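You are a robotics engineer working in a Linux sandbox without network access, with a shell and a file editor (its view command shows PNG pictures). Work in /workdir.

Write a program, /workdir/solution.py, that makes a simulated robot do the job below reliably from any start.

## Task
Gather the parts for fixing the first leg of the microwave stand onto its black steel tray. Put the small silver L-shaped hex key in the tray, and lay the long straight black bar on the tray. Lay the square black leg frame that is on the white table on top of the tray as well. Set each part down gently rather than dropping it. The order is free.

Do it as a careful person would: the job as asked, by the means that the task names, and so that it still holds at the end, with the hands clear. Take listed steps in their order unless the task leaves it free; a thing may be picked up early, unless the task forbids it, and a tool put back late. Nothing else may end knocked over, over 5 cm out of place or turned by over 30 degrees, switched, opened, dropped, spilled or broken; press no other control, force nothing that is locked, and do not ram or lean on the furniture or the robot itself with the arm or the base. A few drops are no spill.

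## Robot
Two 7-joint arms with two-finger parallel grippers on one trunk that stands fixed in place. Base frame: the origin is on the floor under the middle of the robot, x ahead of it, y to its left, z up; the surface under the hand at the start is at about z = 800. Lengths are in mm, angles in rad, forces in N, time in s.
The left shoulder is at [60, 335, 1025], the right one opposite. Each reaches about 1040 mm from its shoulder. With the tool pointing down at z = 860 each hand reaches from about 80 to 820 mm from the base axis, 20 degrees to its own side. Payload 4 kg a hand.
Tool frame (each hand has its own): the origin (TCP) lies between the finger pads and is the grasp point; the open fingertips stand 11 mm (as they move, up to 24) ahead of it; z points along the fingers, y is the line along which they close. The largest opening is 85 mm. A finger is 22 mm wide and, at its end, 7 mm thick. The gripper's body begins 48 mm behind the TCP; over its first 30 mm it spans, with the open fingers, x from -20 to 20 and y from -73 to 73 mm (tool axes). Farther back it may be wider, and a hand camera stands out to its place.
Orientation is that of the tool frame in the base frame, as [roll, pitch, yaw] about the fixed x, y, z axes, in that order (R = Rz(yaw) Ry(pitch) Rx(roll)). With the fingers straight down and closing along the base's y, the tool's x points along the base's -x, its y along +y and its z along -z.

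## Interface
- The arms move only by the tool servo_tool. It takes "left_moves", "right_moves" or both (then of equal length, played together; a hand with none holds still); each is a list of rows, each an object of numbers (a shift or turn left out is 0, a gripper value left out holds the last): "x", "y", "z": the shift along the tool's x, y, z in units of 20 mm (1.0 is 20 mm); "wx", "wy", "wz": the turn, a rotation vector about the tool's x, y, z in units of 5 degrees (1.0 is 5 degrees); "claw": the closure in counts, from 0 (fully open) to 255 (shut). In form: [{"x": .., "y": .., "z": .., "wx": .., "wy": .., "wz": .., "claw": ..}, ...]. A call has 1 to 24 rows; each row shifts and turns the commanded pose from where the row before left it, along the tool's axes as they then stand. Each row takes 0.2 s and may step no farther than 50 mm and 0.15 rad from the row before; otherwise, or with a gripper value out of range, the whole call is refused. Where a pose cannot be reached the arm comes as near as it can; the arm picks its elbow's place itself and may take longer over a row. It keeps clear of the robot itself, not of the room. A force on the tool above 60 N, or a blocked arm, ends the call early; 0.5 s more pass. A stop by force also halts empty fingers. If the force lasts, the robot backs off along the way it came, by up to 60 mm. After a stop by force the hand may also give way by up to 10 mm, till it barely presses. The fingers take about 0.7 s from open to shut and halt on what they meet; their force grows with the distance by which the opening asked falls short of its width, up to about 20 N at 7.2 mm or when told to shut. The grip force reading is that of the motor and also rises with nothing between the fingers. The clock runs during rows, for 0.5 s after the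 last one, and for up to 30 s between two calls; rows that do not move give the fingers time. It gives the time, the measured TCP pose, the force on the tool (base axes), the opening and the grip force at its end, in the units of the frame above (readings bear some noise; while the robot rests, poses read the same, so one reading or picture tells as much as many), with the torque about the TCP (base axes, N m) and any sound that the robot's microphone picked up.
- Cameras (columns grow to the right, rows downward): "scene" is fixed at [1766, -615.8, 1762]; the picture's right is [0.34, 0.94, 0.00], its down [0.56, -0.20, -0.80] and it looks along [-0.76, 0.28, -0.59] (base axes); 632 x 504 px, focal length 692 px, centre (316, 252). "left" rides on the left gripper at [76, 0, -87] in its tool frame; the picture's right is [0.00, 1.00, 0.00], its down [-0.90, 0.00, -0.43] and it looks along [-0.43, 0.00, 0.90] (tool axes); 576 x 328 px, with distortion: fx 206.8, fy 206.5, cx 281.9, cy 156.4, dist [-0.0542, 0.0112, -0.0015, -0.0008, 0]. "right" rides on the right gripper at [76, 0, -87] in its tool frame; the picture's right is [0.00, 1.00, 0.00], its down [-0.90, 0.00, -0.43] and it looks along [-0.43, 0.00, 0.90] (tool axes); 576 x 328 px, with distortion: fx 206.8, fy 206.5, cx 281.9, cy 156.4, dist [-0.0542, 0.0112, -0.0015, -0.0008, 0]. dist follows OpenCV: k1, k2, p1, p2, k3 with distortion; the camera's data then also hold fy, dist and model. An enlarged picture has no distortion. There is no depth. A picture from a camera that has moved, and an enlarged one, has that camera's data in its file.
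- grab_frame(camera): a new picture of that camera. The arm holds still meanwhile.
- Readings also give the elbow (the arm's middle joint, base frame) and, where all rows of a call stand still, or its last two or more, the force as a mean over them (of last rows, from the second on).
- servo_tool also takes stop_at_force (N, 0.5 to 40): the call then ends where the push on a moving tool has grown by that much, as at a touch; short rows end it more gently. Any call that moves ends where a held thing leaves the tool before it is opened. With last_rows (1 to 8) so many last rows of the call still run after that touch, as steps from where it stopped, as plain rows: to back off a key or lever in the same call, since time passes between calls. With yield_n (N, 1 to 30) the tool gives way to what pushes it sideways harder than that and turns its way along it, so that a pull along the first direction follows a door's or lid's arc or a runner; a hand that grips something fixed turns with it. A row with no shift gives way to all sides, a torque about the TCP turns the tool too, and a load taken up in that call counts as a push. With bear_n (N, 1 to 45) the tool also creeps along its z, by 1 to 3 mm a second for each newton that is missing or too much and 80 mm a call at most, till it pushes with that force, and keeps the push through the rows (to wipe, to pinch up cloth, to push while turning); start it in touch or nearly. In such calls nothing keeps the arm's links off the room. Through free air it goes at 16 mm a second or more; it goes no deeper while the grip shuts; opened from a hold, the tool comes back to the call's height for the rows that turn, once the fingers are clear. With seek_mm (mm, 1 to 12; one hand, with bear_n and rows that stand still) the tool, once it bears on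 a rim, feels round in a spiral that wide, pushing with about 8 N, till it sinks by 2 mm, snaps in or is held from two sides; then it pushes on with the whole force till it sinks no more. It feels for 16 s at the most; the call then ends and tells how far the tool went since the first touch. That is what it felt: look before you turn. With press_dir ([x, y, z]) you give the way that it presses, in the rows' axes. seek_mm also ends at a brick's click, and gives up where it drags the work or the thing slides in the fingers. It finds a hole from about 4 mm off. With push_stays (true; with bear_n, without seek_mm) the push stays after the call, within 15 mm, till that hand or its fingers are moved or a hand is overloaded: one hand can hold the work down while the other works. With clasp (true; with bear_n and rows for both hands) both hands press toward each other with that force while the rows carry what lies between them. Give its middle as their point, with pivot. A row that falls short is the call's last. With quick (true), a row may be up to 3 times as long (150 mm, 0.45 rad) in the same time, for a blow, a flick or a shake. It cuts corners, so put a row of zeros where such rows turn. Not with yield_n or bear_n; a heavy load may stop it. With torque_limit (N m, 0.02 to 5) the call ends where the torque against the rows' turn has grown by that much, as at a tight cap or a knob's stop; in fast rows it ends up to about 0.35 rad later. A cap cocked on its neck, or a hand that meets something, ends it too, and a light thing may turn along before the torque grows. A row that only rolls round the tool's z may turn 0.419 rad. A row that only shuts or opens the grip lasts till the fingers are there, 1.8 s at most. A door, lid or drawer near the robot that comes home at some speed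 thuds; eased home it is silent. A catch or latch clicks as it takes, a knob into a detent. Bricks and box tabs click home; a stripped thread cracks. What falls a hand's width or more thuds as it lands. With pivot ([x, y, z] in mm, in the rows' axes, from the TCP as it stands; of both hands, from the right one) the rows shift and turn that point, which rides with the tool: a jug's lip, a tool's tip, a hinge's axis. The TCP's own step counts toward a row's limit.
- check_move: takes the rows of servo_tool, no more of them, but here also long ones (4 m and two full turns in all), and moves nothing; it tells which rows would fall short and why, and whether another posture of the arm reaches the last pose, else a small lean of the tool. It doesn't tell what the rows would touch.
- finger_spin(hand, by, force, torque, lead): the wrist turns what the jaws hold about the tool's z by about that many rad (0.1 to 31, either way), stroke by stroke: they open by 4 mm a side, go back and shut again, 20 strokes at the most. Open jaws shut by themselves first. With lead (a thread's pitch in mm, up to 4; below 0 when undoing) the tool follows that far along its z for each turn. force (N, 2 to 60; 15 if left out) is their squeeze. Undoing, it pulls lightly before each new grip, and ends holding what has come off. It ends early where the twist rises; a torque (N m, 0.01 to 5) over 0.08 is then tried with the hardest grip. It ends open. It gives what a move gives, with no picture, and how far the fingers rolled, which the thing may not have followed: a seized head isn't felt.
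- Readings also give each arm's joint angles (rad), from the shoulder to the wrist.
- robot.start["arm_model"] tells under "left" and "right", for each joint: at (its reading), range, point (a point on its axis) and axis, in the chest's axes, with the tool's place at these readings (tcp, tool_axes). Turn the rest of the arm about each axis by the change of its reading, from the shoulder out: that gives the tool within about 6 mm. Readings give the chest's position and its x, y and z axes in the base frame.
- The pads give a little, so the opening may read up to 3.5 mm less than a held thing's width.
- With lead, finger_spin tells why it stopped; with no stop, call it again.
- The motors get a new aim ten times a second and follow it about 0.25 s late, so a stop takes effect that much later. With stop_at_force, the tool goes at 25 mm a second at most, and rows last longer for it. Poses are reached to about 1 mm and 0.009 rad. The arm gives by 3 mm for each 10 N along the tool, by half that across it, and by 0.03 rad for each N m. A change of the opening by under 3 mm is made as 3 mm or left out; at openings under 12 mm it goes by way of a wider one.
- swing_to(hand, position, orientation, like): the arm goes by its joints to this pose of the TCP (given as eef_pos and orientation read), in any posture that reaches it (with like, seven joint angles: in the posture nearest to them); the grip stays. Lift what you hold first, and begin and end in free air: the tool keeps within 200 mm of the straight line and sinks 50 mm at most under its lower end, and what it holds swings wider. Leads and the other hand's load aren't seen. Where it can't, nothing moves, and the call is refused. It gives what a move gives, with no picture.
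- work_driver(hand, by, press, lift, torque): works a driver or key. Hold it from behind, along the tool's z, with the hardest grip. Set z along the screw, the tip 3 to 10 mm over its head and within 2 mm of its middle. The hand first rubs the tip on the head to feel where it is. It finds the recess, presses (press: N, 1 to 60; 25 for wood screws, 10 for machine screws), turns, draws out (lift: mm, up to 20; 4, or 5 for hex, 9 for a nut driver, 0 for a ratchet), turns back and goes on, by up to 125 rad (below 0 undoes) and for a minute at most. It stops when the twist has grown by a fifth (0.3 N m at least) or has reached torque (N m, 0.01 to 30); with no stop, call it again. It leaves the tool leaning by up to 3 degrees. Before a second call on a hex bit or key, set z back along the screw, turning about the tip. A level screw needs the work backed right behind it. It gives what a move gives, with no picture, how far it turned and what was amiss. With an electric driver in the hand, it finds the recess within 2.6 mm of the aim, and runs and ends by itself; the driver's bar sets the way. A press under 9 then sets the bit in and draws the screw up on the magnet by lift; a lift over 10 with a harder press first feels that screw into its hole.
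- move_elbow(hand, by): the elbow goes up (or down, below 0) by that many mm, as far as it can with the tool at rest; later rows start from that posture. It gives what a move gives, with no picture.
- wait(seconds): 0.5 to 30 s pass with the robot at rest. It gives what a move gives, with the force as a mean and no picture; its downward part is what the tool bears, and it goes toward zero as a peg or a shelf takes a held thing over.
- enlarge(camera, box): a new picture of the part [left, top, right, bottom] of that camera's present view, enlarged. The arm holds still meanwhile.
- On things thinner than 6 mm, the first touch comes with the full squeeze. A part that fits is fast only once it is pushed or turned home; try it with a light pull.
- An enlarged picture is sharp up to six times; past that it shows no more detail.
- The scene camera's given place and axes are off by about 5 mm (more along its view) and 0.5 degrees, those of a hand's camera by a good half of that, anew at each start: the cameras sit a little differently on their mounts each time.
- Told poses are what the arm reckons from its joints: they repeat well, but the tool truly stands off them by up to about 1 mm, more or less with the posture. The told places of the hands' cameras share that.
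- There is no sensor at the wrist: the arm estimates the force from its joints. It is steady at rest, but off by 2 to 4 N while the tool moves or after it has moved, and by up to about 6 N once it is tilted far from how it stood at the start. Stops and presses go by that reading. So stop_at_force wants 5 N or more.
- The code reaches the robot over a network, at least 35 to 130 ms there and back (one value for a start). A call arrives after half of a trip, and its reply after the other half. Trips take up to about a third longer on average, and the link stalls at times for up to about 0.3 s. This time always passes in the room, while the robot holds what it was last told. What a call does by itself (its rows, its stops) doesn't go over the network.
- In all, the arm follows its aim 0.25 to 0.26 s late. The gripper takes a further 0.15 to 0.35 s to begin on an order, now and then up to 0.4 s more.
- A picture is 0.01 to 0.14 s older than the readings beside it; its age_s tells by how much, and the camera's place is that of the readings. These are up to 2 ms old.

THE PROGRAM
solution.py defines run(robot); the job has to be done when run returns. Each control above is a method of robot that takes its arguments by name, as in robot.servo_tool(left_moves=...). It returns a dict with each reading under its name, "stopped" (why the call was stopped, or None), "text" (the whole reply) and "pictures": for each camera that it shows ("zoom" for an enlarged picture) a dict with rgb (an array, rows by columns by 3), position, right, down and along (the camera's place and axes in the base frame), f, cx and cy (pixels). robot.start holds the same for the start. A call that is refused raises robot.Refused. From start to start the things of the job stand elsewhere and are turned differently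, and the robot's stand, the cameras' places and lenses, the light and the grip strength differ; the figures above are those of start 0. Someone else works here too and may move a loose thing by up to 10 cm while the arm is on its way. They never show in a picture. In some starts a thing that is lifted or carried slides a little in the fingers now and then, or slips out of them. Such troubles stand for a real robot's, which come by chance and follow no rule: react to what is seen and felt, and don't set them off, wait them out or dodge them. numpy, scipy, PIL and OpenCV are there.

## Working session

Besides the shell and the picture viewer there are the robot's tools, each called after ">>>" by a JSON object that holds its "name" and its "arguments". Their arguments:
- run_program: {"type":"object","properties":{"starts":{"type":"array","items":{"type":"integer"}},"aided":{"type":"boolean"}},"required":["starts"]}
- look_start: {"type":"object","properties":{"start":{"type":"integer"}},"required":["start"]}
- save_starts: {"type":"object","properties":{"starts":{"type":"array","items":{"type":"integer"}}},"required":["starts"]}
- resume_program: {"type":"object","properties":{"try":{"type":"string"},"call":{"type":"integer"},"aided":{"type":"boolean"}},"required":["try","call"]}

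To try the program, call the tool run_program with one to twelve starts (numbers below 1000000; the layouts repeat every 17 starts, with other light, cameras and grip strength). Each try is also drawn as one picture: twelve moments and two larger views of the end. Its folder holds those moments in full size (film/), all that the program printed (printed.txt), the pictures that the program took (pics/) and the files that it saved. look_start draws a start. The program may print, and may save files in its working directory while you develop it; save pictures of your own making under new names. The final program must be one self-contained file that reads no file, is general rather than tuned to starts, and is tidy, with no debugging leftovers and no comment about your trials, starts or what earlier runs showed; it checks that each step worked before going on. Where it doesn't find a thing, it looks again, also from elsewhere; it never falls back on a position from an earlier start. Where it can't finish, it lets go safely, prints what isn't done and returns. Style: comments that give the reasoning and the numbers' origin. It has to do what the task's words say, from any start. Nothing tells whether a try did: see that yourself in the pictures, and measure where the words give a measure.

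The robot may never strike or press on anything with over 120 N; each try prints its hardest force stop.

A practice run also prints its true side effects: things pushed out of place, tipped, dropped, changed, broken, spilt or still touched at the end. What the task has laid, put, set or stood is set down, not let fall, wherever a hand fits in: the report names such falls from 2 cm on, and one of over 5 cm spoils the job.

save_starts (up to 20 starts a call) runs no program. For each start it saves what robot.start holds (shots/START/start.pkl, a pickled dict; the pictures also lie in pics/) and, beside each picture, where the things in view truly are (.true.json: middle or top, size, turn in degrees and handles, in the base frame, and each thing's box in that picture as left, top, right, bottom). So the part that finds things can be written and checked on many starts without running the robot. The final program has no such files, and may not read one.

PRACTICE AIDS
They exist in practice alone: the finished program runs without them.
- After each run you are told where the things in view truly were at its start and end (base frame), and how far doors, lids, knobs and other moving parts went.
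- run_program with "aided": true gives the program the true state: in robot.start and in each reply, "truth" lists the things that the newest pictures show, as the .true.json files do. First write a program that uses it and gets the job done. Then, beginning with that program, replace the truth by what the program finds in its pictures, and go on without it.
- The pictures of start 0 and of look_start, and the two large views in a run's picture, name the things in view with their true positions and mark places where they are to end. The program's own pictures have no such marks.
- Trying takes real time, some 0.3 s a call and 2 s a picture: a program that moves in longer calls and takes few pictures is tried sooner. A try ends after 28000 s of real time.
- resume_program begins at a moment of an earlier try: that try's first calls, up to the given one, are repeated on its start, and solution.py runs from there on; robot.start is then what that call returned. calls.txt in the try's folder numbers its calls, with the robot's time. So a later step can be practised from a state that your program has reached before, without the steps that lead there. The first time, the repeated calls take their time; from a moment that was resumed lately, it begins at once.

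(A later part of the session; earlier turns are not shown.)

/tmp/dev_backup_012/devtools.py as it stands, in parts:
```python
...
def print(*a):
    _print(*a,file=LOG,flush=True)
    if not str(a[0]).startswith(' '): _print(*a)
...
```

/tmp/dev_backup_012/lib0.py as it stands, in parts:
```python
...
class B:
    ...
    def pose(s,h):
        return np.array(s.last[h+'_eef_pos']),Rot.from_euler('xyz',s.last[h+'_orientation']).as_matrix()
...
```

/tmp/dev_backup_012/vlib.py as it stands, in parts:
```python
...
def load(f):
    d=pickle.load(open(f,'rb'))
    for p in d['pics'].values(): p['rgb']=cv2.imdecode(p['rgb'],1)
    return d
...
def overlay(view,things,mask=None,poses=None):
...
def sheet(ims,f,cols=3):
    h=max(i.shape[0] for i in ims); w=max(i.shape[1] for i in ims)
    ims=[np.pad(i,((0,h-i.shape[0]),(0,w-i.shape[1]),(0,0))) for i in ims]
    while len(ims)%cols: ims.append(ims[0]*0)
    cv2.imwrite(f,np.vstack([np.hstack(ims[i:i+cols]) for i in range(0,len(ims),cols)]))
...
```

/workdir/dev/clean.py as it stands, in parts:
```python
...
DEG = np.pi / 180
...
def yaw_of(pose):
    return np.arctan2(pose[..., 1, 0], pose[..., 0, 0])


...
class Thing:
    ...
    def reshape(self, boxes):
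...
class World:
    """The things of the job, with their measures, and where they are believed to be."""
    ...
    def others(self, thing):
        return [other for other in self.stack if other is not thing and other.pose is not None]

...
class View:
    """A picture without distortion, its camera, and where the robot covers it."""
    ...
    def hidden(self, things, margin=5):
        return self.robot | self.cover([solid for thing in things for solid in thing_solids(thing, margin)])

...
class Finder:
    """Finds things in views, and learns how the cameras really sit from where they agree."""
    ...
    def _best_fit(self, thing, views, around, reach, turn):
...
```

>>> {"name": "run_program", "arguments": {"starts": [0,2,3,5,8,14], "aided": true}}

```text
start 0: the program ran to its end; ended at 406 s after 205 calls; force stops 0; side effects: none; picture: runs/014_start0/film.png
truly, at the start (base frame, mm): hex key middle [534.0, 479.0, 802.0], turned -80.0 degrees; steel tray middle [387.0, 72.0, 811.0], turned 95.0 degrees; brace bar middle [802.0, -25.0, 809.0], turned 70.0 degrees; leg frame middle [679.0, -521.0, 809.0], turned -11.0 degrees; screw middle [365.0, -331.0, 805.0], turned -116.0 degrees; screw middle [363.0, -347.0, 805.0], turned -116.0 degrees; screw middle [345.0, -404.0, 805.0], turned 56.0 degrees; screw middle [337.0, -412.0, 805.0], turned -121.0 degrees; screw middle [331.0, -423.0, 805.0], turned 59.0 degrees; screw middle [325.0, -432.0, 805.0], turned -123.0 degrees
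truly, at the end (base frame, mm): hex key middle [293.0, 63.0, 804.0], turned -84.0 degrees; steel tray middle [387.0, 72.0, 811.0], turned 95.0 degrees; brace bar middle [385.0, 74.0, 811.0], turned 130.0 degrees; leg frame middle [388.0, 78.0, 831.0], turned -7.0 degrees; screw middle [325.0, -432.0, 805.0], turned -123.0 degrees; screw middle [331.0, -423.0, 805.0], turned 59.0 degrees; screw middle [337.0, -412.0, 805.0], turned -121.0 degrees; screw middle [345.0, -404.0, 805.0], turned 56.0 degrees; screw middle [363.0, -347.0, 805.0], turned -116.0 degrees; screw middle [365.0, -331.0, 805.0], turned -116.0 degrees
INJECT hex key believed [473.4 436.5 800. ] yaw -69.7 tilt 0.0 is [517.3 476.1 800. ] yaw -79.6 tilt 0.0
TAKEFAIL hex key 48.6
INJECT tray believed [388.4  12.  800. ] yaw 94.5 tilt 0.0 is [385.4  69.2 800. ] yaw 95.4 tilt 0.0
INJECT bar believed [821.   40.6 800. ] yaw -115.1 tilt 0.0 is [804.9 -28.4 800. ] yaw -109.6 tilt 0.0
TAKEFAIL bar 157.9
INJECT tray believed [340.  134.3 800. ] yaw 88.2 tilt 0.0 is [381.4  71.4 800. ] yaw 95.5 tilt 0.0
INJECT leg frame believed [ 650.7 -491.   800. ] yaw -5.9 tilt 0.0 is [ 680.4 -521.9  800. ] yaw -11.4 tilt 0.0
TAKEFAIL leg frame 237.9
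INJECT tray believed [340.8 109.8 800. ] yaw 93.0 tilt 0.0 is [383.   75.4 800. ] yaw 95.5 tilt 0.0
NOTSEEN 61 leg frame
The hex key lies on the tray.
The bar lies on the tray.
The leg frame lies on the tray.

start 2: the program ran to its end; ended at 487 s after 263 calls; force stops 0; side effects: none; picture: runs/014_start2/film.png
truly, at the start (base frame, mm): hex key middle [336.0, 591.0, 802.0], turned -80.0 degrees; steel tray middle [392.0, 131.0, 811.0], turned -172.0 degrees; brace bar middle [819.0, 293.0, 809.0], turned 70.0 degrees; leg frame middle [664.0, -421.0, 809.0], turned 24.0 degrees; screw middle [365.0, -281.0, 805.0], turned -116.0 degrees; screw middle [363.0, -297.0, 805.0], turned -116.0 degrees; screw middle [345.0, -354.0, 805.0], turned 56.0 degrees; screw middle [337.0, -363.0, 805.0], turned -121.0 degrees; screw middle [331.0, -373.0, 805.0], turned 59.0 degrees; screw middle [325.0, -383.0, 805.0], turned -123.0 degrees
truly, at the end (base frame, mm): hex key middle [391.0, 237.0, 804.0], turned -97.0 degrees; steel tray middle [392.0, 131.0, 811.0], turned -172.0 degrees; brace bar middle [389.0, 131.0, 811.0], turned 43.0 degrees; leg frame middle [382.0, 109.0, 831.0], turned -19.0 degrees; screw middle [325.0, -383.0, 805.0], turned -123.0 degrees; screw middle [331.0, -373.0, 805.0], turned 59.0 degrees; screw middle [337.0, -363.0, 805.0], turned -121.0 degrees; screw middle [345.0, -354.0, 805.0], turned 56.0 degrees; screw middle [363.0, -297.0, 805.0], turned -116.0 degrees; screw middle [365.0, -281.0, 805.0], turned -116.0 degrees
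INJECT hex key believed [334.8 566.6 800. ] yaw -75.4 tilt 0.0 is [318.6 592.6 800. ] yaw -79.7 tilt 0.0
TAKEFAIL hex key 48.0
INJECT tray believed [388.1  93.8 800. ] yaw 13.3 tilt 0.0 is [392.1 130.9 800. ] yaw 7.6 tilt 0.0
INJECT bar believed [788.4 346.9 800. ] yaw -110.7 tilt 0.0 is [820.  292.5 800. ] yaw -109.8 tilt 0.0
TAKEFAIL bar 154.0
INJECT tray believed [400.9 225.9 800. ] yaw 5.5 tilt 0.0 is [390.1 129.9 800. ] yaw 7.7 tilt 0.0
INJECT leg frame believed [ 623.7 -456.8  800. ] yaw 14.3 tilt 0.0 is [ 666.2 -424.4  800. ] yaw 23.8 tilt 0.0
TAKEFAIL leg frame 319.6
INJECT tray believed [300.5 125.7 800. ] yaw -3.3 tilt 0.0 is [388.2 133.9 800. ] yaw 7.7 tilt 0.0
The hex key lies on the tray.
The bar lies on the tray.
The leg frame lies on the tray.

start 3: the program ran to its end; ended at 498 s after 284 calls; force stops 0; side effects: none; picture: runs/014_start3/film.png
truly, at the start (base frame, mm): hex key middle [389.0, 574.0, 802.0], turned 56.0 degrees; steel tray middle [421.0, 290.0, 811.0], turned -180.0 degrees; brace bar middle [934.0, 73.0, 809.0], turned 129.0 degrees; leg frame middle [606.0, -450.0, 809.0], turned -180.0 degrees; screw middle [365.0, -281.0, 805.0], turned -116.0 degrees; screw middle [363.0, -297.0, 805.0], turned -116.0 degrees; screw middle [345.0, -354.0, 805.0], turned 56.0 degrees; screw middle [337.0, -363.0, 805.0], turned -121.0 degrees; screw middle [331.0, -373.0, 805.0], turned 59.0 degrees; screw middle [325.0, -383.0, 805.0], turned -123.0 degrees
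truly, at the end (base frame, mm): hex key middle [407.0, 187.0, 804.0], turned 61.0 degrees; steel tray middle [421.0, 290.0, 811.0], turned -180.0 degrees; brace bar middle [408.0, 298.0, 811.0], turned 145.0 degrees; leg frame middle [406.0, 319.0, 831.0], turned -153.0 degrees; screw middle [325.0, -383.0, 805.0], turned -123.0 degrees; screw middle [331.0, -373.0, 805.0], turned 59.0 degrees; screw middle [337.0, -363.0, 805.0], turned -121.0 degrees; screw middle [345.0, -354.0, 805.0], turned 56.0 degrees; screw middle [363.0, -297.0, 805.0], turned -116.0 degrees; screw middle [365.0, -281.0, 805.0], turned -116.0 degrees
INJECT hex key believed [359.7 573.8 800. ] yaw 67.8 tilt 0.0 is [393.4 567.1 800. ] yaw 56.6 tilt 0.0
TAKEFAIL hex key 46.1
INJECT tray believed [362.3 247.8 800. ] yaw 177.0 tilt 0.0 is [417.2 290.4 800. ] yaw -179.6 tilt 0.0
INJECT bar believed [969.6  78.5 800. ] yaw 137.6 tilt 0.0 is [933.3  74.2 800. ] yaw 128.9 tilt 0.0
TAKEFAIL bar 148.4
INJECT tray believed [338.6 323.6 800. ] yaw 175.9 tilt 0.0 is [416.1 292.5 800. ] yaw -179.5 tilt 0.0
TAKEFAIL bar 212.4
INJECT leg frame believed [ 615.7 -493.7  800. ] yaw 165.7 tilt 0.0 is [ 605.1 -451.1  800. ] yaw -179.6 tilt 0.0
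TAKEFAIL leg frame 335.8
INJECT tray believed [415.7 367.8 800. ] yaw 168.5 tilt 0.0 is [416.4 295.1 800. ] yaw -179.4 tilt 0.0
The hex key lies on the tray.
The bar lies on the tray.
The leg frame lies on the tray.

start 5: the program ran to its end; ended at 499 s after 263 calls; force stops 0; side effects: none; picture: runs/014_start5/film.png
truly, at the start (base frame, mm): hex key middle [706.0, 379.0, 802.0], turned 160.0 degrees; steel tray middle [494.0, 65.0, 811.0], turned 90.0 degrees; brace bar middle [943.0, 24.0, 809.0], turned -140.0 degrees; leg frame middle [880.0, -428.0, 809.0], turned -91.0 degrees; screw middle [415.0, -331.0, 805.0], turned -116.0 degrees; screw middle [413.0, -347.0, 805.0], turned -116.0 degrees; screw middle [395.0, -404.0, 805.0], turned 56.0 degrees; screw middle [387.0, -413.0, 805.0], turned -121.0 degrees; screw middle [381.0, -423.0, 805.0], turned 59.0 degrees; screw middle [375.0, -433.0, 805.0], turned -123.0 degrees
truly, at the end (base frame, mm): hex key middle [587.0, 59.0, 804.0], turned 105.0 degrees; steel tray middle [494.0, 65.0, 811.0], turned 90.0 degrees; brace bar middle [488.0, 64.0, 811.0], turned -125.0 degrees; leg frame middle [465.0, 79.0, 831.0], turned -117.0 degrees; screw middle [375.0, -433.0, 805.0], turned -123.0 degrees; screw middle [381.0, -423.0, 805.0], turned 59.0 degrees; screw middle [387.0, -413.0, 805.0], turned -121.0 degrees; screw middle [395.0, -404.0, 805.0], turned 56.0 degrees; screw middle [413.0, -347.0, 805.0], turned -116.0 degrees; screw middle [415.0, -331.0, 805.0], turned -116.0 degrees
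INJECT hex key believed [674.2 389.7 800. ] yaw 174.5 tilt 0.0 is [710.7 394.9 800. ] yaw 160.3 tilt 0.0
TAKEFAIL hex key 48.6
INJECT tray believed [495.5 120.  800. ] yaw 103.2 tilt 0.0 is [491.4  63.1 800. ] yaw 90.2 tilt 0.0
INJECT bar believed [1001.3  103.8  800. ] yaw -141.6 tilt 0.0 is [946.4  20.3 800. ] yaw -140.2 tilt 0.0
TAKEFAIL bar 152.1
INJECT tray believed [424.1 118.3 800. ] yaw 101.8 tilt 0.0 is [490.9  64.8 800. ] yaw 90.3 tilt 0.0
INJECT leg frame believed [ 907.1 -423.8  800. ] yaw -93.1 tilt 0.0 is [ 876.9 -427.5  800. ] yaw -91.1 tilt 0.0
TAKEFAIL leg frame 321.5
INJECT tray believed [459.6  16.1 800. ] yaw 102.4 tilt 0.0 is [489.8  66.5 800. ] yaw 90.2 tilt 0.0
The hex key lies on the tray.
The bar lies on the tray.
The leg frame lies on the tray.

start 8: the program ran to its end; ended at 437 s after 234 calls; force stops 0; side effects: none; picture: runs/014_start8/film.png
truly, at the start (base frame, mm): hex key middle [400.0, 405.0, 802.0], turned 125.0 degrees; steel tray middle [360.0, -3.0, 811.0], turned -12.0 degrees; brace bar middle [861.0, 13.0, 809.0], turned -56.0 degrees; leg frame middle [608.0, -533.0, 809.0], turned 4.0 degrees; screw middle [315.0, -381.0, 805.0], turned -116.0 degrees; screw middle [313.0, -397.0, 805.0], turned -116.0 degrees
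truly, at the end (base frame, mm): hex key middle [325.0, -116.0, 804.0], turned 123.0 degrees; steel tray middle [360.0, -3.0, 811.0], turned -12.0 degrees; brace bar middle [353.0, -1.0, 811.0], turned -157.0 degrees; leg frame middle [363.0, -28.0, 831.0], turned 15.0 degrees; screw middle [275.0, -482.0, 805.0], turned -123.0 degrees; screw middle [281.0, -473.0, 805.0], turned 59.0 degrees; screw middle [287.0, -462.0, 805.0], turned -121.0 degrees; screw middle [295.0, -454.0, 805.0], turned 56.0 degrees; screw middle [313.0, -397.0, 805.0], turned -116.0 degrees; screw middle [315.0, -381.0, 805.0], turned -116.0 degrees
INJECT hex key believed [377.1 479.9 800. ] yaw 127.3 tilt 0.0 is [403.  418.9 800. ] yaw 125.4 tilt 0.0
TAKEFAIL hex key 48.1
INJECT tray believed [304.2 -31.4 800. ] yaw 165.6 tilt 0.0 is [353.4  -0.4 800. ] yaw 168.1 tilt 0.0
INJECT bar believed [838.3 -43.  800. ] yaw -47.7 tilt 0.0 is [861.9  15.6 800. ] yaw -55.6 tilt 0.0
TAKEFAIL bar 158.2
INJECT tray believed [402.4  32.9 800. ] yaw 158.7 tilt 0.0 is [356.4  -0.5 800. ] yaw 167.9 tilt 0.0
INJECT leg frame believed [ 683.8 -517.2  800. ] yaw 14.7 tilt 0.0 is [ 608.3 -532.1  800. ] yaw 3.9 tilt 0.0
TAKEFAIL leg frame 276.9
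INJECT tray believed [314.3  16.8 800. ] yaw 172.1 tilt 0.0 is [356.1  -2.5 800. ] yaw 167.9 tilt 0.0
The hex key lies on the tray.
The bar lies on the tray.
The leg frame lies on the tray.

start 14: the program ran to its end; ended at 603 s after 307 calls; force stops 0; side effects: none; picture: runs/014_start14/film.png
truly, at the start (base frame, mm): hex key middle [293.0, 348.0, 802.0], turned -93.0 degrees; steel tray middle [444.0, -35.0, 811.0], turned 90.0 degrees; brace bar middle [801.0, 173.0, 809.0], turned -84.0 degrees; leg frame middle [710.0, -532.0, 809.0], turned 9.0 degrees; screw middle [365.0, -431.0, 805.0], turned -116.0 degrees; screw middle [363.0, -447.0, 805.0], turned -116.0 degrees; screw middle [345.0, -504.0, 805.0], turned 56.0 degrees; screw middle [337.0, -513.0, 805.0], turned -121.0 degrees; screw middle [331.0, -523.0, 805.0], turned 59.0 degrees
truly, at the end (base frame, mm): hex key middle [561.0, -51.0, 804.0], turned -120.0 degrees; steel tray middle [444.0, -35.0, 811.0], turned 90.0 degrees; brace bar middle [444.0, -36.0, 811.0], turned -55.0 degrees; leg frame middle [443.0, -34.0, 831.0], turned 12.0 degrees; screw middle [325.0, -533.0, 805.0], turned -123.0 degrees; screw middle [331.0, -523.0, 805.0], turned 59.0 degrees; screw middle [337.0, -513.0, 805.0], turned -121.0 degrees; screw middle [345.0, -504.0, 805.0], turned 56.0 degrees; screw middle [363.0, -447.0, 805.0], turned -116.0 degrees; screw middle [365.0, -431.0, 805.0], turned -116.0 degrees
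INJECT hex key believed [360.5 336.3 800. ] yaw -95.4 tilt 0.0 is [276.  352.1 800. ] yaw -93.0 tilt 0.0
TAKEFAIL hex key 49.9
INJECT tray believed [480.4 -43.5 800. ] yaw 80.6 tilt 0.0 is [443.  -39.7 800. ] yaw 90.2 tilt 0.0
TAKEFAIL hex key 110.0
TAKEFAIL hex key 165.6
INJECT bar believed [751.2 205.3 800. ] yaw -83.2 tilt 0.0 is [805.1 172.8 800. ] yaw -84.7 tilt 0.0
TAKEFAIL bar 270.7
INJECT tray believed [438.4   3.  800. ] yaw 95.4 tilt 0.0 is [444.7 -35.6 800. ] yaw 90.1 tilt 0.0
INJECT leg frame believed [ 771.1 -500.4  800. ] yaw 13.7 tilt 0.0 is [ 712.3 -535.8  800. ] yaw 8.8 tilt 0.0
TAKEFAIL leg frame 432.2
INJECT tray believed [438.8 -85.3 800. ] yaw 95.8 tilt 0.0 is [444.7 -35.2 800. ] yaw 90.2 tilt 0.0
The hex key lies on the tray.
The bar lies on the tray.
The leg frame lies on the tray.
```

```bash
cd /workdir; awk '/INJECT tray/{f=1} /INJECT bar/{exit} f' runs/014_start14/log.txt | sed 's/ T \[[^]]*\]//' | cut -c1-190
```

```text
INJECT tray believed [480.4 -43.5 800. ] yaw 80.6 tilt 0.0 is [443.  -39.7 800. ] yaw 90.2 tilt 0.0
 PLAN hex key carry [588.9 -61.5 802. ] yaw -99.4 tilt 0.0 r at [16. -0.] tilt 24 lean 0 open 31.0
    79.9 r 4 [300.1, -560.0, 1079.7] F [0.1, 1.3, -0.1] gap 30.8 0.0 q [-0.9  0.1 -0.1  1.7  0.   1.4  0.1] 
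    85.9 r 23 [284.0, 329.0, 948.9] F [-0.4, 1.2, -1.1] gap 30.8 0.0 q [ 0.7  0.9 -1.   1.2  0.9  1.  -0.2] 
  see 16 hex key sr 130 [279.6 347.2 800. ] yaw -93.4 tilt 0.0 asp 0 shift 2 sup 0.78 0.78/1.00 0.65/0.98 7.0s
    95.2 r 7 [283.7, 331.4, 869.0] F [-0.2, 1.4, -1.1] gap 30.8 0.0 q [ 0.8  1.  -1.   1.3  0.9  0.8 -0.3] 
    98.2 r 8 [283.9, 331.7, 833.2] F [-1.7, 0.7, -0.3] gap 30.8 0.1 q [ 0.8  1.1 -0.9  1.3  1.   0.8 -0.3] {'stop_at_force': 10}
  see 17 hex key sr 130 [279.2 347.  800. ] yaw -93.7 tilt 0.0 asp 0 shift 1 sup 0.60 0.39/0.65 0.60/1.05 6.4s
    108.1 r 13 [283.8, 331.6, 827.5] F [0.6, 0.9, -0.9] gap 30.8 0.1 q [ 0.8  1.1 -0.9  1.3  1.   0.8 -0.3] 
    110.0 r 4 [284.0, 331.9, 830.9] F [0.2, -1.0, 3.8] gap 0.0 33.3 q [ 0.8  1.1 -0.9  1.3  1.   0.8 -0.3] 
TAKEFAIL hex key 110.0
    112.2 r 4 [284.2, 331.8, 831.2] F [0.3, 0.2, -1.4] gap 30.8 0.0 q [ 0.8  1.1 -0.9  1.3  1.   0.8 -0.3] 
    113.9 r 5 [283.2, 331.8, 881.9] F [1.5, 0.8, -1.3] gap 30.8 0.2 q [ 0.8  1.  -1.   1.2  0.9  0.9 -0.3] 
    115.7 r 2 [283.1, 332.1, 946.2] F [0.8, 1.0, -0.5] gap 30.8 0.0 q [ 0.8  0.9 -1.   1.2  0.9  1.  -0.2] 
  see 18 hex key sr 130 [284.3 347.4 800. ] yaw -90.6 tilt 0.0 asp 0 shift 7 sup 0.77 0.77/1.00 0.62/0.90 6.2s
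    123.1 r 1 [283.0, 331.8, 949.4] F [-1.0, -0.2, -1.6] gap 30.8 0.0 q [ 0.8  0.9 -1.   1.2  0.9  1.  -0.2] 
  see 19 tray s 130 [443.4 -38.6 800. ] yaw 90.2 tilt 0.0 asp 0 shift 87 sup 0.82 1.21/1.47 0.7s
  see 20 leg frame s 130 [ 712.5 -537.3  800. ] yaw 8.8 tilt 0.0 asp 0 shift 2 sup 0.68 0.70/1.04 0.6s
  see 21 bar s 130 [803.8 169.8 800. ] yaw -84.6 tilt 0.0 asp 0 shift 1 sup 0.89 0.89/1.00 0.5s
  see 22 hex key s 130 [284.5 347.1 800. ] yaw -90.3 tilt 0.0 asp 0 shift 0 sup 0.78 0.78/1.00 3.1s
 PLAN hex key carry [553.4 -38.2 802. ] yaw -89.8 tilt 0.0 r at [ 2. -0.] tilt 24 lean 0 open 31.0
    135.7 r 4 [300.4, -560.1, 1079.4] F [-0.3, -0.5, 0.0] gap 30.8 0.0 q [-0.8  0.1 -0.1  1.7  0.   1.4  0.1] 
    141.2 r 23 [284.9, 346.6, 950.5] F [-0.6, 0.7, -1.7] gap 30.8 0.0 q [ 0.8  1.  -1.   1.1  0.8  1.  -0.1] 
  see 23 hex key sr 130 [284.4 347.4 800. ] yaw -90.6 tilt 0.0 asp 0 shift 0 sup 0.77 0.77/1.00 0.64/0.90 6.6s
    150.1 r 7 [284.4, 347.5, 871.5] F [0.8, 0.1, -0.5] gap 30.8 0.1 q [ 0.8  1.1 -1.   1.2  0.9  0.9 -0.2] 
    153.1 r 8 [284.6, 347.6, 836.3] F [-0.6, 0.0, -1.7] gap 30.8 0.0 q [ 0.8  1.1 -0.9  1.2  0.9  0.8 -0.2] {'stop_at_force': 10}
  see 24 hex key sr 130 [284.3 347.  800. ] yaw -90.2 tilt 0.0 asp 0 shift 1 sup 0.65 0.37/0.63 0.53/0.83 6.1s
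    162.8 r 13 [284.5, 348.1, 831.1] F [-0.1, 0.8, -1.2] gap 30.8 0.1 q [ 0.8  1.1 -0.9  1.2  0.9  0.8 -0.2] 
    165.6 r 4 [284.5, 348.1, 831.3] F [-0.2, 0.3, 1.1] gap 0.0 34.3 q [ 0.8  1.1 -0.9  1.2  0.9  0.8 -0.2] 
TAKEFAIL hex key 165.6
    167.6 r 4 [284.5, 347.8, 830.1] F [-1.0, 1.5, -1.2] gap 30.8 0.1 q [ 0.8  1.1 -0.9  1.2  0.9  0.8 -0.2] 
    169.3 r 5 [285.1, 347.3, 885.0] F [-0.1, 1.1, 0.4] gap 30.8 0.1 q [ 0.8  1.  -1.   1.2  0.9  0.9 -0.2] 
    170.3 r 2 [283.7, 347.0, 949.8] F [-0.2, 2.0, -1.2] gap 30.8 0.0 q [ 0.8  1.  -1.   1.1  0.8  1.  -0.1] 
  see 25 hex key sr 130 [284.4 347.6 800. ] yaw -90.7 tilt 0.0 asp 0 shift 0 sup 0.76 0.76/1.00 0.65/0.90 6.7s
    178.1 r 1 [284.4, 346.9, 949.6] F [-0.1, 1.8, -1.0] gap 30.8 0.0 q [ 0.8  1.  -1.   1.1  0.8  1.  -0.1] 
  see 26 tray s 130 [443.3 -38.7 800. ] yaw 90.2 tilt 0.0 asp 0 shift 0 sup 0.82 1.20/1.47 0.7s
  see 27 leg frame s 130 [ 712.3 -537.1  800. ] yaw 8.8 tilt 0.0 asp 0 shift 0 sup 0.65 0.67/1.04 0.6s
  see 28 bar s 130 [803.5 170.1 800. ] yaw -84.6 tilt 0.0 asp 0 shift 0 sup 0.89 0.89/1.00 0.4s
  see 29 hex key s 130 [284.6 347.3 800. ] yaw -90.5 tilt 0.0 asp 0 shift 0 sup 0.78 0.78/1.00 3.2s
 PLAN hex key carry [553.3 -38.4 802. ] yaw -119.8 tilt 0.0 l at [ 5. -0.] tilt -24 lean 0 open 31.0
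    191.6 l 4 [300.0, 560.1, 1080.3] F [0.8, 0.5, 0.0] gap 31.5 0.0 q [-0.7  0.1  0.   1.7 -0.   1.4  0.1] 
    194.2 l 10 [283.9, 342.2, 945.8] F [0.7, 0.4, 0.6] gap 31.5 0.0 q [-0.6  0.1 -0.   2.2 -0.4  1.1 -0.8] 
  see 30 hex key sl 130 [285.2 352.9 800. ] yaw -90.7 tilt 0.0 asp 0 shift 6 sup 0.80 0.80/1.00 0.72/1.00 6.5s
    203.1 l 7 [284.3, 348.2, 865.4] F [0.1, -1.5, 2.1] gap 31.5 0.1 q [-0.6  0.3 -0.   2.4 -0.5  0.8 -0.6] 
    205.3 l 8 [284.5, 347.9, 829.2] F [0.1, -1.1, 1.2] gap 31.5 0.0 q [-0.6  0.4 -0.1  2.4 -0.6  0.6 -0.5] {'stop_at_force': 10}
  see 31 hex key sl 130 [285.2 352.6 800. ] yaw -89.7 tilt 0.0 asp 0 shift 1 sup 0.66 0.39/0.60 0.46/0.83 6.5s
    215.3 l 13 [284.9, 348.2, 825.8] F [0.3, -1.2, 7.9] gap 31.5 0.1 q [-0.6  0.4 -0.1  2.4 -0.6  0.6 -0.5] 
    217.6 l 4 [284.6, 348.8, 826.6] F [-2.1, 0.5, 11.3] gap 5.5 41.4 q [-0.6  0.4 -0.1  2.4 -0.6  0.6 -0.5] 
    220.2 l 10 [285.2, 348.5, 863.8] F [0.8, -0.4, -0.2] gap 5.5 41.6 q [-0.6  0.3 -0.   2.4 -0.5  0.8 -0.6] 
    225.6 l 24 [436.8, 122.4, 862.8] F [-0.7, 0.0, -0.7] gap 5.5 41.7 q [ 0.1  0.6 -0.2  1.9 -0.4  0.8 -1.2] 
    230.0 l 18 [548.7, -43.8, 862.4] F [-0.5, -0.1, 0.4] gap 5.5 41.1 q [ 0.4  0.9 -0.1  1.1 -0.3  1.2 -1.4] 
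  see 32 tray sl 130 [445.6 -35.6 800. ] yaw 90.1 tilt 0.0 asp 0 shift 4 sup 0.81 1.09/1.34 0.15/0.16 1.4s
    236.2 l 19 [549.5, -44.2, 833.1] F [0.3, -0.9, 1.1] gap 5.5 41.3 q [ 0.4  1.  -0.2  1.1 -0.3  1.1 -1.4] {'stop_at_force': 7.0}
    240.6 l 19 [549.4, -44.2, 828.6] F [-2.2, -2.0, 5.5] gap 5.5 41.0 q [ 0.4  1.  -0.2  1.1 -0.3  1.1 -1.4] {'stop_at_force': 7.0}
    243.0 l 4 [549.4, -44.1, 828.6] F [-0.3, -1.6, 0.6] gap 30.8 0.1 q [ 0.4  1.  -0.2  1.1 -0.3  1.1 -1.4] 
    244.7 l 5 [549.1, -43.6, 880.4] F [-0.2, -0.8, 0.9] gap 30.8 0.0 q [ 0.4  0.9 -0.2  1.1 -0.3  1.2 -1.4] 
    245.7 l 2 [548.6, -44.2, 945.5] F [0.5, -0.6, 0.6] gap 30.8 0.1 q [ 0.4  0.8 -0.2  1.  -0.3  1.3 -1.5] 
  see 33 hex key sl 130 [551.7 -42.2 802. ] yaw -120.8 tilt 0.0 asp 0 shift 5 sup 0.97 1.46/1.51 1.40/1.49 6.5s
    253.3 l 1 [549.0, -44.2, 950.0] F [0.8, -0.1, -0.4] gap 30.8 0.1 q [ 0.4  0.8 -0.2  1.  -0.3  1.4 -1.5] 
  see 34 tray s 130 [444.7 -35.4 800. ] yaw 90.1 tilt 0.0 asp 0 shift 1 sup 0.82 1.20/1.47 0.7s
  see 35 leg frame s 130 [ 712.6 -535.   800. ] yaw 8.7 tilt 0.0 asp 0 shift 3 sup 0.67 0.70/1.04 0.6s
  see 36 bar s 130 [805.1 172.8 800. ] yaw -84.7 tilt 0.0 asp 0 shift 3 sup 0.89 0.89/1.00 0.4s
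  see 37 hex key s 130 [550.6 -43.7 802. ] yaw -121.6 tilt 0.0 asp 0 shift 2 sup 0.96 1.46/1.51 3.1s
```

```bash
cd /workdir; awk '/TAKEFAIL bar 148/{f=1} /INJECT leg/{exit} f' runs/014_start3/log.txt | grep -v '^    ' | cut -c1-170; grep -B6 -A3 NOTSEEN runs/014_start0/log.txt | cut -c1-170
```

```text
TAKEFAIL bar 148.4
  see 25 bar sl 130 [932.4  74.6 800. ] yaw 128.8 tilt 0.0 asp 0 shift 0 sup 0.79 0.79/1.00 0.50/0.64 0.9s
  see 26 tray s 130 [416.1 292.5 800. ] yaw -179.5 tilt 0.0 asp 0 shift 1 sup 0.71 1.04/1.47 0.8s
  see 27 leg frame s 130 [ 605.  -450.8  800. ] yaw -179.6 tilt 0.0 asp 0 shift 1 sup 0.71 0.73/1.03 0.7s
  see 28 bar s 130 [932.6  74.5 800. ] yaw 128.8 tilt 0.0 asp 0 shift 0 sup 0.79 0.79/1.00 0.4s
  see 29 hex key s 130 [414.5 182.5 802. ] yaw 61.1 tilt 0.0 asp 0 shift 1 sup 0.95 1.39/1.47 3.4s
INJECT tray believed [338.6 323.6 800. ] yaw 175.9 tilt 0.0 is [416.1 292.5 800. ] yaw -179.5 tilt 0.0
 PLAN bar draw [732.6 249.5 800. ] yaw 108.8 tilt 0.0 l at [207.  -0.] tilt 24 lean 0 open 45.0
  see 30 bar sl 130 [932.5  74.5 800. ] yaw 128.8 tilt 0.0 asp 0 shift 0 sup 0.79 0.79/1.00 0.35/0.47 1.0s
  see 31 bar sl 130 [932.5  74.3 800. ] yaw 128.9 tilt 0.0 asp 0 shift 0 sup 0.77 0.69/0.90 0.14/0.23 1.0s
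  see 32 tray sl 130 [415.2 292.9 800. ] yaw -179.5 tilt 0.0 asp 0 shift 106 sup 0.74 0.82/1.10 0.04/0.05 1.4s
  see 33 bar sl 130 [929.7  72.1 800. ] yaw 129.0 tilt 0.0 asp 0 shift 4 sup 0.79 0.79/1.00 0.35/0.47 1.0s
  see 34 tray s 130 [415.6 292.8 800. ] yaw -179.5 tilt 0.0 asp 0 shift 1 sup 0.71 1.07/1.50 0.7s
  see 35 leg frame s 130 [ 605.1 -451.   800. ] yaw -179.6 tilt 0.0 asp 0 shift 0 sup 0.71 0.73/1.03 0.6s
  see 36 bar s 130 [929.8  72.1 800. ] yaw 129.0 tilt 0.0 asp 0 shift 0 sup 0.79 0.79/1.00 0.4s
  see 37 hex key s 130 [414.3 182.7 802. ] yaw 61.2 tilt 0.0 asp 0 shift 95 sup 0.95 1.39/1.47 3.0s
 PLAN bar draw [704.8 172.1 818.2] yaw 129.0 tilt 4.1 l at [207.  -0.] tilt 24 lean 0 open 45.0
  see 38 bar sl 130 [930.1  72.3 800. ] yaw 129.0 tilt 0.0 asp 0 shift 1 sup 0.79 0.79/1.00 0.36/0.47 0.9s
  see 39 bar sl 130 [940.1  59.4 800. ] yaw 129.0 tilt 0.0 asp 0 shift 16 sup 0.74 0.71/0.95 0.22/0.30 0.9s
TAKEFAIL bar 212.4
  see 40 bar sl 130 [929.8  72.3 800. ] yaw 128.9 tilt 0.0 asp 0 shift 17 sup 0.79 0.80/1.02 0.36/0.47 0.9s
  see 41 tray s 130 [415.4 293.  800. ] yaw -179.5 tilt 0.0 asp 0 shift 0 sup 0.71 1.07/1.50 0.7s
  see 42 leg frame s 130 [ 605.2 -451.1  800. ] yaw -179.6 tilt 0.0 asp 0 shift 0 sup 0.71 0.73/1.03 0.6s
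  see 43 bar s 130 [930.   71.9 800. ] yaw 129.0 tilt 0.0 asp 0 shift 1 sup 0.79 0.79/1.00 0.4s
  see 44 hex key s 130 [414.1 182.7 802. ] yaw 61.1 tilt 0.0 asp 0 shift 0 sup 0.95 1.39/1.47 3.1s
 PLAN bar draw [705.  171.9 818. ] yaw 129.0 tilt 4.0 l at [163.  -0.] tilt 24 lean 0 open 45.0
  see 45 bar sl 130 [929.5  72.2 800. ] yaw 129.0 tilt 0.0 asp 0 shift 1 sup 0.79 0.75/0.95 0.39/0.53 0.9s
  see 46 bar sl 130 [930.   71.8 800. ] yaw 129.0 tilt 0.0 asp 0 shift 1 sup 0.77 0.65/0.84 0.20/0.28 1.0s
  see 47 tray sl 130 [414.9 293.3 800. ] yaw -179.5 tilt 0.0 asp 0 shift 1 sup 0.74 0.78/1.05 0.01/0.02 1.5s
  see 48 leg frame sl 130 [ 605.1 -451.1  800. ] yaw -179.6 tilt 0.0 asp 0 shift 0 sup 0.71 0.73/1.03 0.00/0.00 1.1s
  see 49 bar sl 130 [705.7 172.6 818. ] yaw 129.0 tilt 4.0 asp 0 shift 2 sup 0.69 0.67/0.97 0.26/0.41 1.0s
  see 50 tray s 130 [415.3 293.1 800. ] yaw -179.5 tilt 0.0 asp 0 shift 1 sup 0.73 1.02/1.41 0.7s
  see 51 leg frame s 130 [ 605.1 -451.1  800. ] yaw -179.6 tilt 0.0 asp 0 shift 0 sup 0.71 0.73/1.03 0.6s
  see 52 bar s 130 [705.5 171.7 818. ] yaw 129.2 tilt 4.0 asp 0 shift 1 sup 0.69 0.72/1.05 0.5s
  see 53 hex key s 130 [413.8 182.9 802. ] yaw 61.1 tilt 0.0 asp 0 shift 0 sup 0.95 1.39/1.47 3.2s
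 PLAN bar carry [415.3 293.1 802. ] yaw 145.5 tilt 0.0 l at [-0. -0.] tilt -4 lean 0 open 45.0
  see 54 bar sl 130 [714.5 162.8 817.3] yaw 129.3 tilt 3.9 asp 0 shift 13 sup 0.73 0.40/0.56 0.50/0.70 0.9s
  see 55 bar sl 130 [707.3 173.  817.8] yaw 128.8 tilt 4.0 asp 0 shift 13 sup 0.58 0.29/0.38 0.16/0.20 1.1s
  see 56 tray sl 130 [415.  293.5 800. ] yaw -179.5 tilt 0.0 asp 0 shift 1 sup 0.71 0.99/1.39 0.04/0.05 1.4s
  see 57 bar sl 130 [404.6 301.4 802. ] yaw 145.8 tilt 0.0 asp 0 shift 14 sup 0.66 0.36/0.66 0.41/0.62 0.9s
  see 58 tray s 130 [415.1 293.2 800. ] yaw -179.5 tilt 0.0 asp 0 shift 0 sup 0.71 1.07/1.50 0.7s
  see 59 leg frame s 130 [ 605.1 -451.1  800. ] yaw -179.6 tilt 0.0 asp 0 shift 0 sup 0.71 0.73/1.03 0.6s
  see 60 bar s 130 [404.1 300.5 802. ] yaw 145.7 tilt 0.0 asp 0 shift 1 sup 0.63 0.63/1.00 0.4s
  see 61 hex key s 130 [413.8 182.9 802. ] yaw 61.2 tilt 0.0 asp 0 shift 0 sup 0.95 1.39/1.47 3.2s
  see 60 leg frame slr 130 [ 520.1 -395.4  811.8] yaw -11.8 tilt 3.5 asp 0 shift 10 sup 0.37 0.20/0.81 0.18/0.27 0.15/0.31 2.4s
    361.6 l 8 [534.7, -206.9, 881.5] F [-0.7, 0.4, 1.1] T [0.01, -0.07, 0.13] gap 44.7 0.1 q [ 0.8  1.1 -0.5  0.6  0.6  1.4 -0.8] 
    361.6 r 8 [516.0, -532.3, 876.9] F [-0.7, -0.5, -0.1] T [0.05, 0.01, 0.08] gap 44.7 0.0 q [-0.5  0.7 -0.1  1.5  0.1  1.1  0.1] 
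    363.7 l 8 [534.6, -206.7, 845.3] F [-1.0, -0.4, 1.6] T [0.13, -0.05, 0.11] gap 44.7 0.0 q [ 0.7  1.1 -0.5  0.7  0.6  1.3 -0.9] {'stop_at_force': 10}
    363.7 r 8 [516.0, -532.0, 840.9] F [-0.3, -0.9, -0.6] T [0.08, -0.02, 0.04] gap 44.7 0.0 q [-0.5  0.7 -0.1  1.5  0.1  1.   0.1] {'stop_at_force': 10}
  see 61 leg frame slr 130 [ 517.4 -395.8  811.5] yaw -10.4 tilt 3.4 asp 0 shift 9 sup 0.24 0.16/0.65 0.07/0.09 0.06/0.09 2.2s
NOTSEEN 61 leg frame
    368.5 l 9 [534.3, -206.4, 841.3] F [-0.9, -0.6, 2.0] T [0.16, -0.03, 0.12] gap 44.7 0.1 q [ 0.7  1.1 -0.5  0.7  0.6  1.3 -0.9] 
    368.5 r 9 [515.7, -532.2, 837.5] F [-0.6, -0.5, 0.1] T [0.06, 0.13, 0.07] gap 44.7 0.0 q [-0.5  0.7 -0.1  1.5  0.1  1.   0.1] 
    370.5 l 4 [534.4, -205.9, 841.2] F [0.2, 0.7, 2.7] T [0.5, 0.05, 0.08] gap 19.2 20.2 q [ 0.7  1.2 -0.5  0.7  0.6  1.3 -0.9] 
```

```bash
cd /workdir; python3 - <<'PY'
exec(open('/workdir/dev/vlib.py').read())
for n in (16,17,23,24):
    d=load(f'runs/014_start14/look{n}.pkl'); print(n,[l for l in d['state']['text'].split('\n') if not l.startswith(('left_','chest'))]); print()
PY
sed -n 18,40p runs/014_start14/calls.txt | cut -c1-200; cat dev/showlook.py; grep -n 'see 5[5-9]\|see 6[0-4]\|PLAN leg' runs/014_start0/log.txt | cut -c1-160
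```

```text
16 ['t: 85.9', 'right_eef_pos: [284.0, 329.0, 948.9]', 'right_orientation: [-3.142, -0.419, 1.515]', 'right_force: [-0.4, 1.2, -1.1]', 'right_ft_torque: [-0.33, 0.11, -0.21]', 'right_finger_gap: 30.8', 'right_grasp_force: 0.0', 'right_joint angles: [0.749, 0.944, -1.028, 1.168, 0.853, 1.002, -0.185]', 'right_elbow: [312.9, -106.0, 1276.1]', "right joints allow a turn about the tool's z of: [3.84, -3.316]"]

17 ['t: 98.2', 'right_eef_pos: [283.9, 331.7, 833.2]', 'right_orientation: [3.142, -0.419, 1.508]', 'right_force: [-1.7, 0.7, -0.3]', 'right_ft_torque: [-0.09, -0.17, -0.07]', 'right_finger_gap: 30.8', 'right_grasp_force: 0.1', 'right_joint angles: [0.768, 1.066, -0.911, 1.293, 0.981, 0.771, -0.305]', 'right_elbow: [329.0, -81.1, 1232.0]', "right joints allow a turn about the tool's z of: [4.014, -3.491]"]

23 ['t: 141.2', 'right_eef_pos: [284.9, 346.6, 950.5]', 'right_orientation: [-3.138, -0.417, 1.564]', 'right_force: [-0.6, 0.7, -1.7]', 'right_ft_torque: [-0.11, 0.02, -0.12]', 'right_finger_gap: 30.8', 'right_grasp_force: 0.0', 'right_joint angles: [0.785, 0.981, -1.028, 1.068, 0.829, 1.045, -0.086]', 'right_elbow: [310.9, -91.1, 1263.1]', "right joints allow a turn about the tool's z of: [3.84, -3.316]"]

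24 ['t: 153.1', 'right_eef_pos: [284.6, 347.6, 836.3]', 'right_orientation: [-3.142, -0.424, 1.559]', 'right_force: [-0.6, 0.0, -1.7]', 'right_ft_torque: [0.07, -0.01, -0.03]', 'right_finger_gap: 30.8', 'right_grasp_force: 0.0', 'right_joint angles: [0.785, 1.093, -0.922, 1.22, 0.939, 0.799, -0.197]', 'right_elbow: [328.1, -73.0, 1222.8]', "right joints allow a turn about the tool's z of: [4.014, -3.316]"]

18 61.0 s grab_frame
19 71.2 s swing_to
20 71.4 s enlarge
21 72.2 s enlarge
22 73.0 s enlarge
23 73.6 s enlarge
24 77.0 s grab_frame
25 77.7 s check_move
26 79.9 s servo_tool
27 85.9 s servo_tool
28 86.0 s enlarge
29 86.2 s grab_frame
30 95.2 s servo_tool
31 98.2 s servo_tool
32 98.3 s enlarge
33 98.5 s grab_frame
34 108.1 s servo_tool
35 110.0 s servo_tool
36 112.2 s servo_tool
37 113.9 s servo_tool
38 115.7 s servo_tool
39 115.8 s enlarge
40 116.0 s grab_frame
import sys,pickle,cv2,numpy as np
run=sys.argv[1]; rows=[]
for n in sys.argv[2:]:
    d=pickle.load(open(f'{run}/look{int(n):02d}.pkl','rb'))
    ims=[]
    for k,p in d['pics'].items():
        im=cv2.imdecode(p['rgb'],1)[...,::-1]
        if im.shape[0]!=328: im=cv2.resize(im,(411,328),interpolation=cv2.INTER_AREA)
        ims.append(im)
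    rows.append(np.hstack(ims)); print(n,d['tag'],[t for t in d.get('truth') or [] if t['name'].endswith(d['tag'])][:1])
w=max(r.shape[1] for r in rows)
cv2.imwrite('/workdir/pics/a.png',np.vstack([np.pad(r,((0,0),(0,w-r.shape[1]),(0,0))) for r in rows]))
92: PLAN leg frame draw [ 525.7 -391.   811. ] yaw -5.9 tilt 3.3 r at [-190.  132.] tilt 0 lean 0 open 45.0
106: PLAN leg frame draw [ 479.5 -369.8  811. ] yaw -11.5 tilt 3.3 r at [-190.  110.] tilt 0 lean 0 open 45.0
127: PLAN leg frame draw [ 525.8 -392.6  812. ] yaw -11.5 tilt 3.6 r at [-190.  110.] tilt 0 lean 0 open 45.0
144:  see 55 leg frame sr 130 [ 524.9 -394.4  812. ] yaw -12.1 tilt 3.6 asp 0 shift 6 sup 0.51 0.13/0.94 0.25/0.44 1.6s
145:  see 56 tray s 130 [381.5  76.8 800. ] yaw 95.5 tilt 0.0 asp 0 shift 1 sup 0.87 1.08/1.25 0.7s
146:  see 57 leg frame s 130 [ 526.7 -393.5  811.5] yaw -12.5 tilt 2.7 asp 0 shift 4 sup 0.58 0.56/0.96 0.7s
147:  see 58 bar s 130 [382.5  77.6 802. ] yaw -49.7 tilt 0.0 asp 0 shift 0 sup 0.85 1.27/1.50 0.5s
148:  see 59 hex key s 130 [275.6  67.1 802. ] yaw -85.0 tilt 0.0 asp 0 shift 0 sup 0.92 1.39/1.51 3.1s
149: PLAN leg frame carry [381.5  76.8 822. ] yaw -6.5 tilt 0.0 l at [-26. 188.] tilt 11 lean -3; r at [  22. -135.] tilt -1 lean -3 open 45.0
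154:  see 60 leg frame slr 130 [ 520.1 -395.4  811.8] yaw -11.8 tilt 3.5 asp 0 shift 10 sup 0.37 0.20/0.81 0.18/0.27 0.15/0.31 2.4s
159:  see 61 leg frame slr 130 [ 517.4 -395.8  811.5] yaw -10.4 tilt 3.4 asp 0 shift 9 sup 0.24 0.16/0.65 0.07/0.09 0.06/0.09 2.2s
171:  see 62 tray slr 130 [384.2  73.1 800. ] yaw 95.1 tilt 0.0 asp 0 shift 7 sup 0.81 0.82/1.01 0.06/0.06 0.07/0.08 2.1s
181:  see 63 leg frame slr 130 [392.7  77.5 822. ] yaw -6.7 tilt 0.0 asp 0 shift 12 sup 0.68 0.43/0.64 0.26/0.41 0.16/0.23 2.0s
182:  see 64 tray s 130 [382.   76.2 800. ] yaw 95.2 tilt 0.0 asp 0 shift 4 sup 0.80 0.73/0.91 0.7s
```

```bash
cd /workdir/dev; cat >> vlib.py <<'PY'
def restore(d):
    """world, finder, thing, views of a logged look"""
    w=World(); by={t.name:t for t in w.stack}; w.stack=[]
    for n,p,b in d['stack']:
        t=by[n]; t.pose=p; t.found=p is not None
        t.reshape([a for a in t.aspects if a.shape==b.shape and np.allclose(a,b)][0]); w.stack.append(t)
    F=Finder(w); F.mounts[:]=d['mounts']; F.covariance=d['cov']
    return w,F,by[d['tag']],[View(c,p,d['state'],F.mounts) for c,p in d['pics'].items()]
PY
cat > over.py <<'PY'
exec(open('/workdir/dev/vlib.py').read())
ims=[]
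for a in sys.argv[2:]:
    r,n=a.split(':'); d=load(glob.glob(f'/workdir/runs/{r}/look{int(n):02d}.pkl')[0]); w,F,th,V=restore(d)
    f=F._best_fit(th,V,*d['args']); print(a,f.pose[:3,3],yaw_of(f.pose)/DEG,f.scores,f.seen); th.reshape(f.boxes)
    ims+=[overlay(v,[th],v.hidden(w.others(th)),[f.pose]) for v in V]
sheet(ims,'/workdir/pics/a.png',int(sys.argv[1]))
PY
python3 over.py 3 014_start0:60 014_start0:55 014_start0:57
```

```text
014_start0:60 [ 520.1 -395.4  811.8] -11.750896611396833 [0.2 0.2 0.1] [0.8 0.3 0.3]
014_start0:55 [ 524.9 -394.4  812. ] -12.100492742397039 [0.1 0.3] [0.9 0.4]
014_start0:57 [ 526.7 -393.5  811.5] -12.489989401827739 [0.6] [1.]
```

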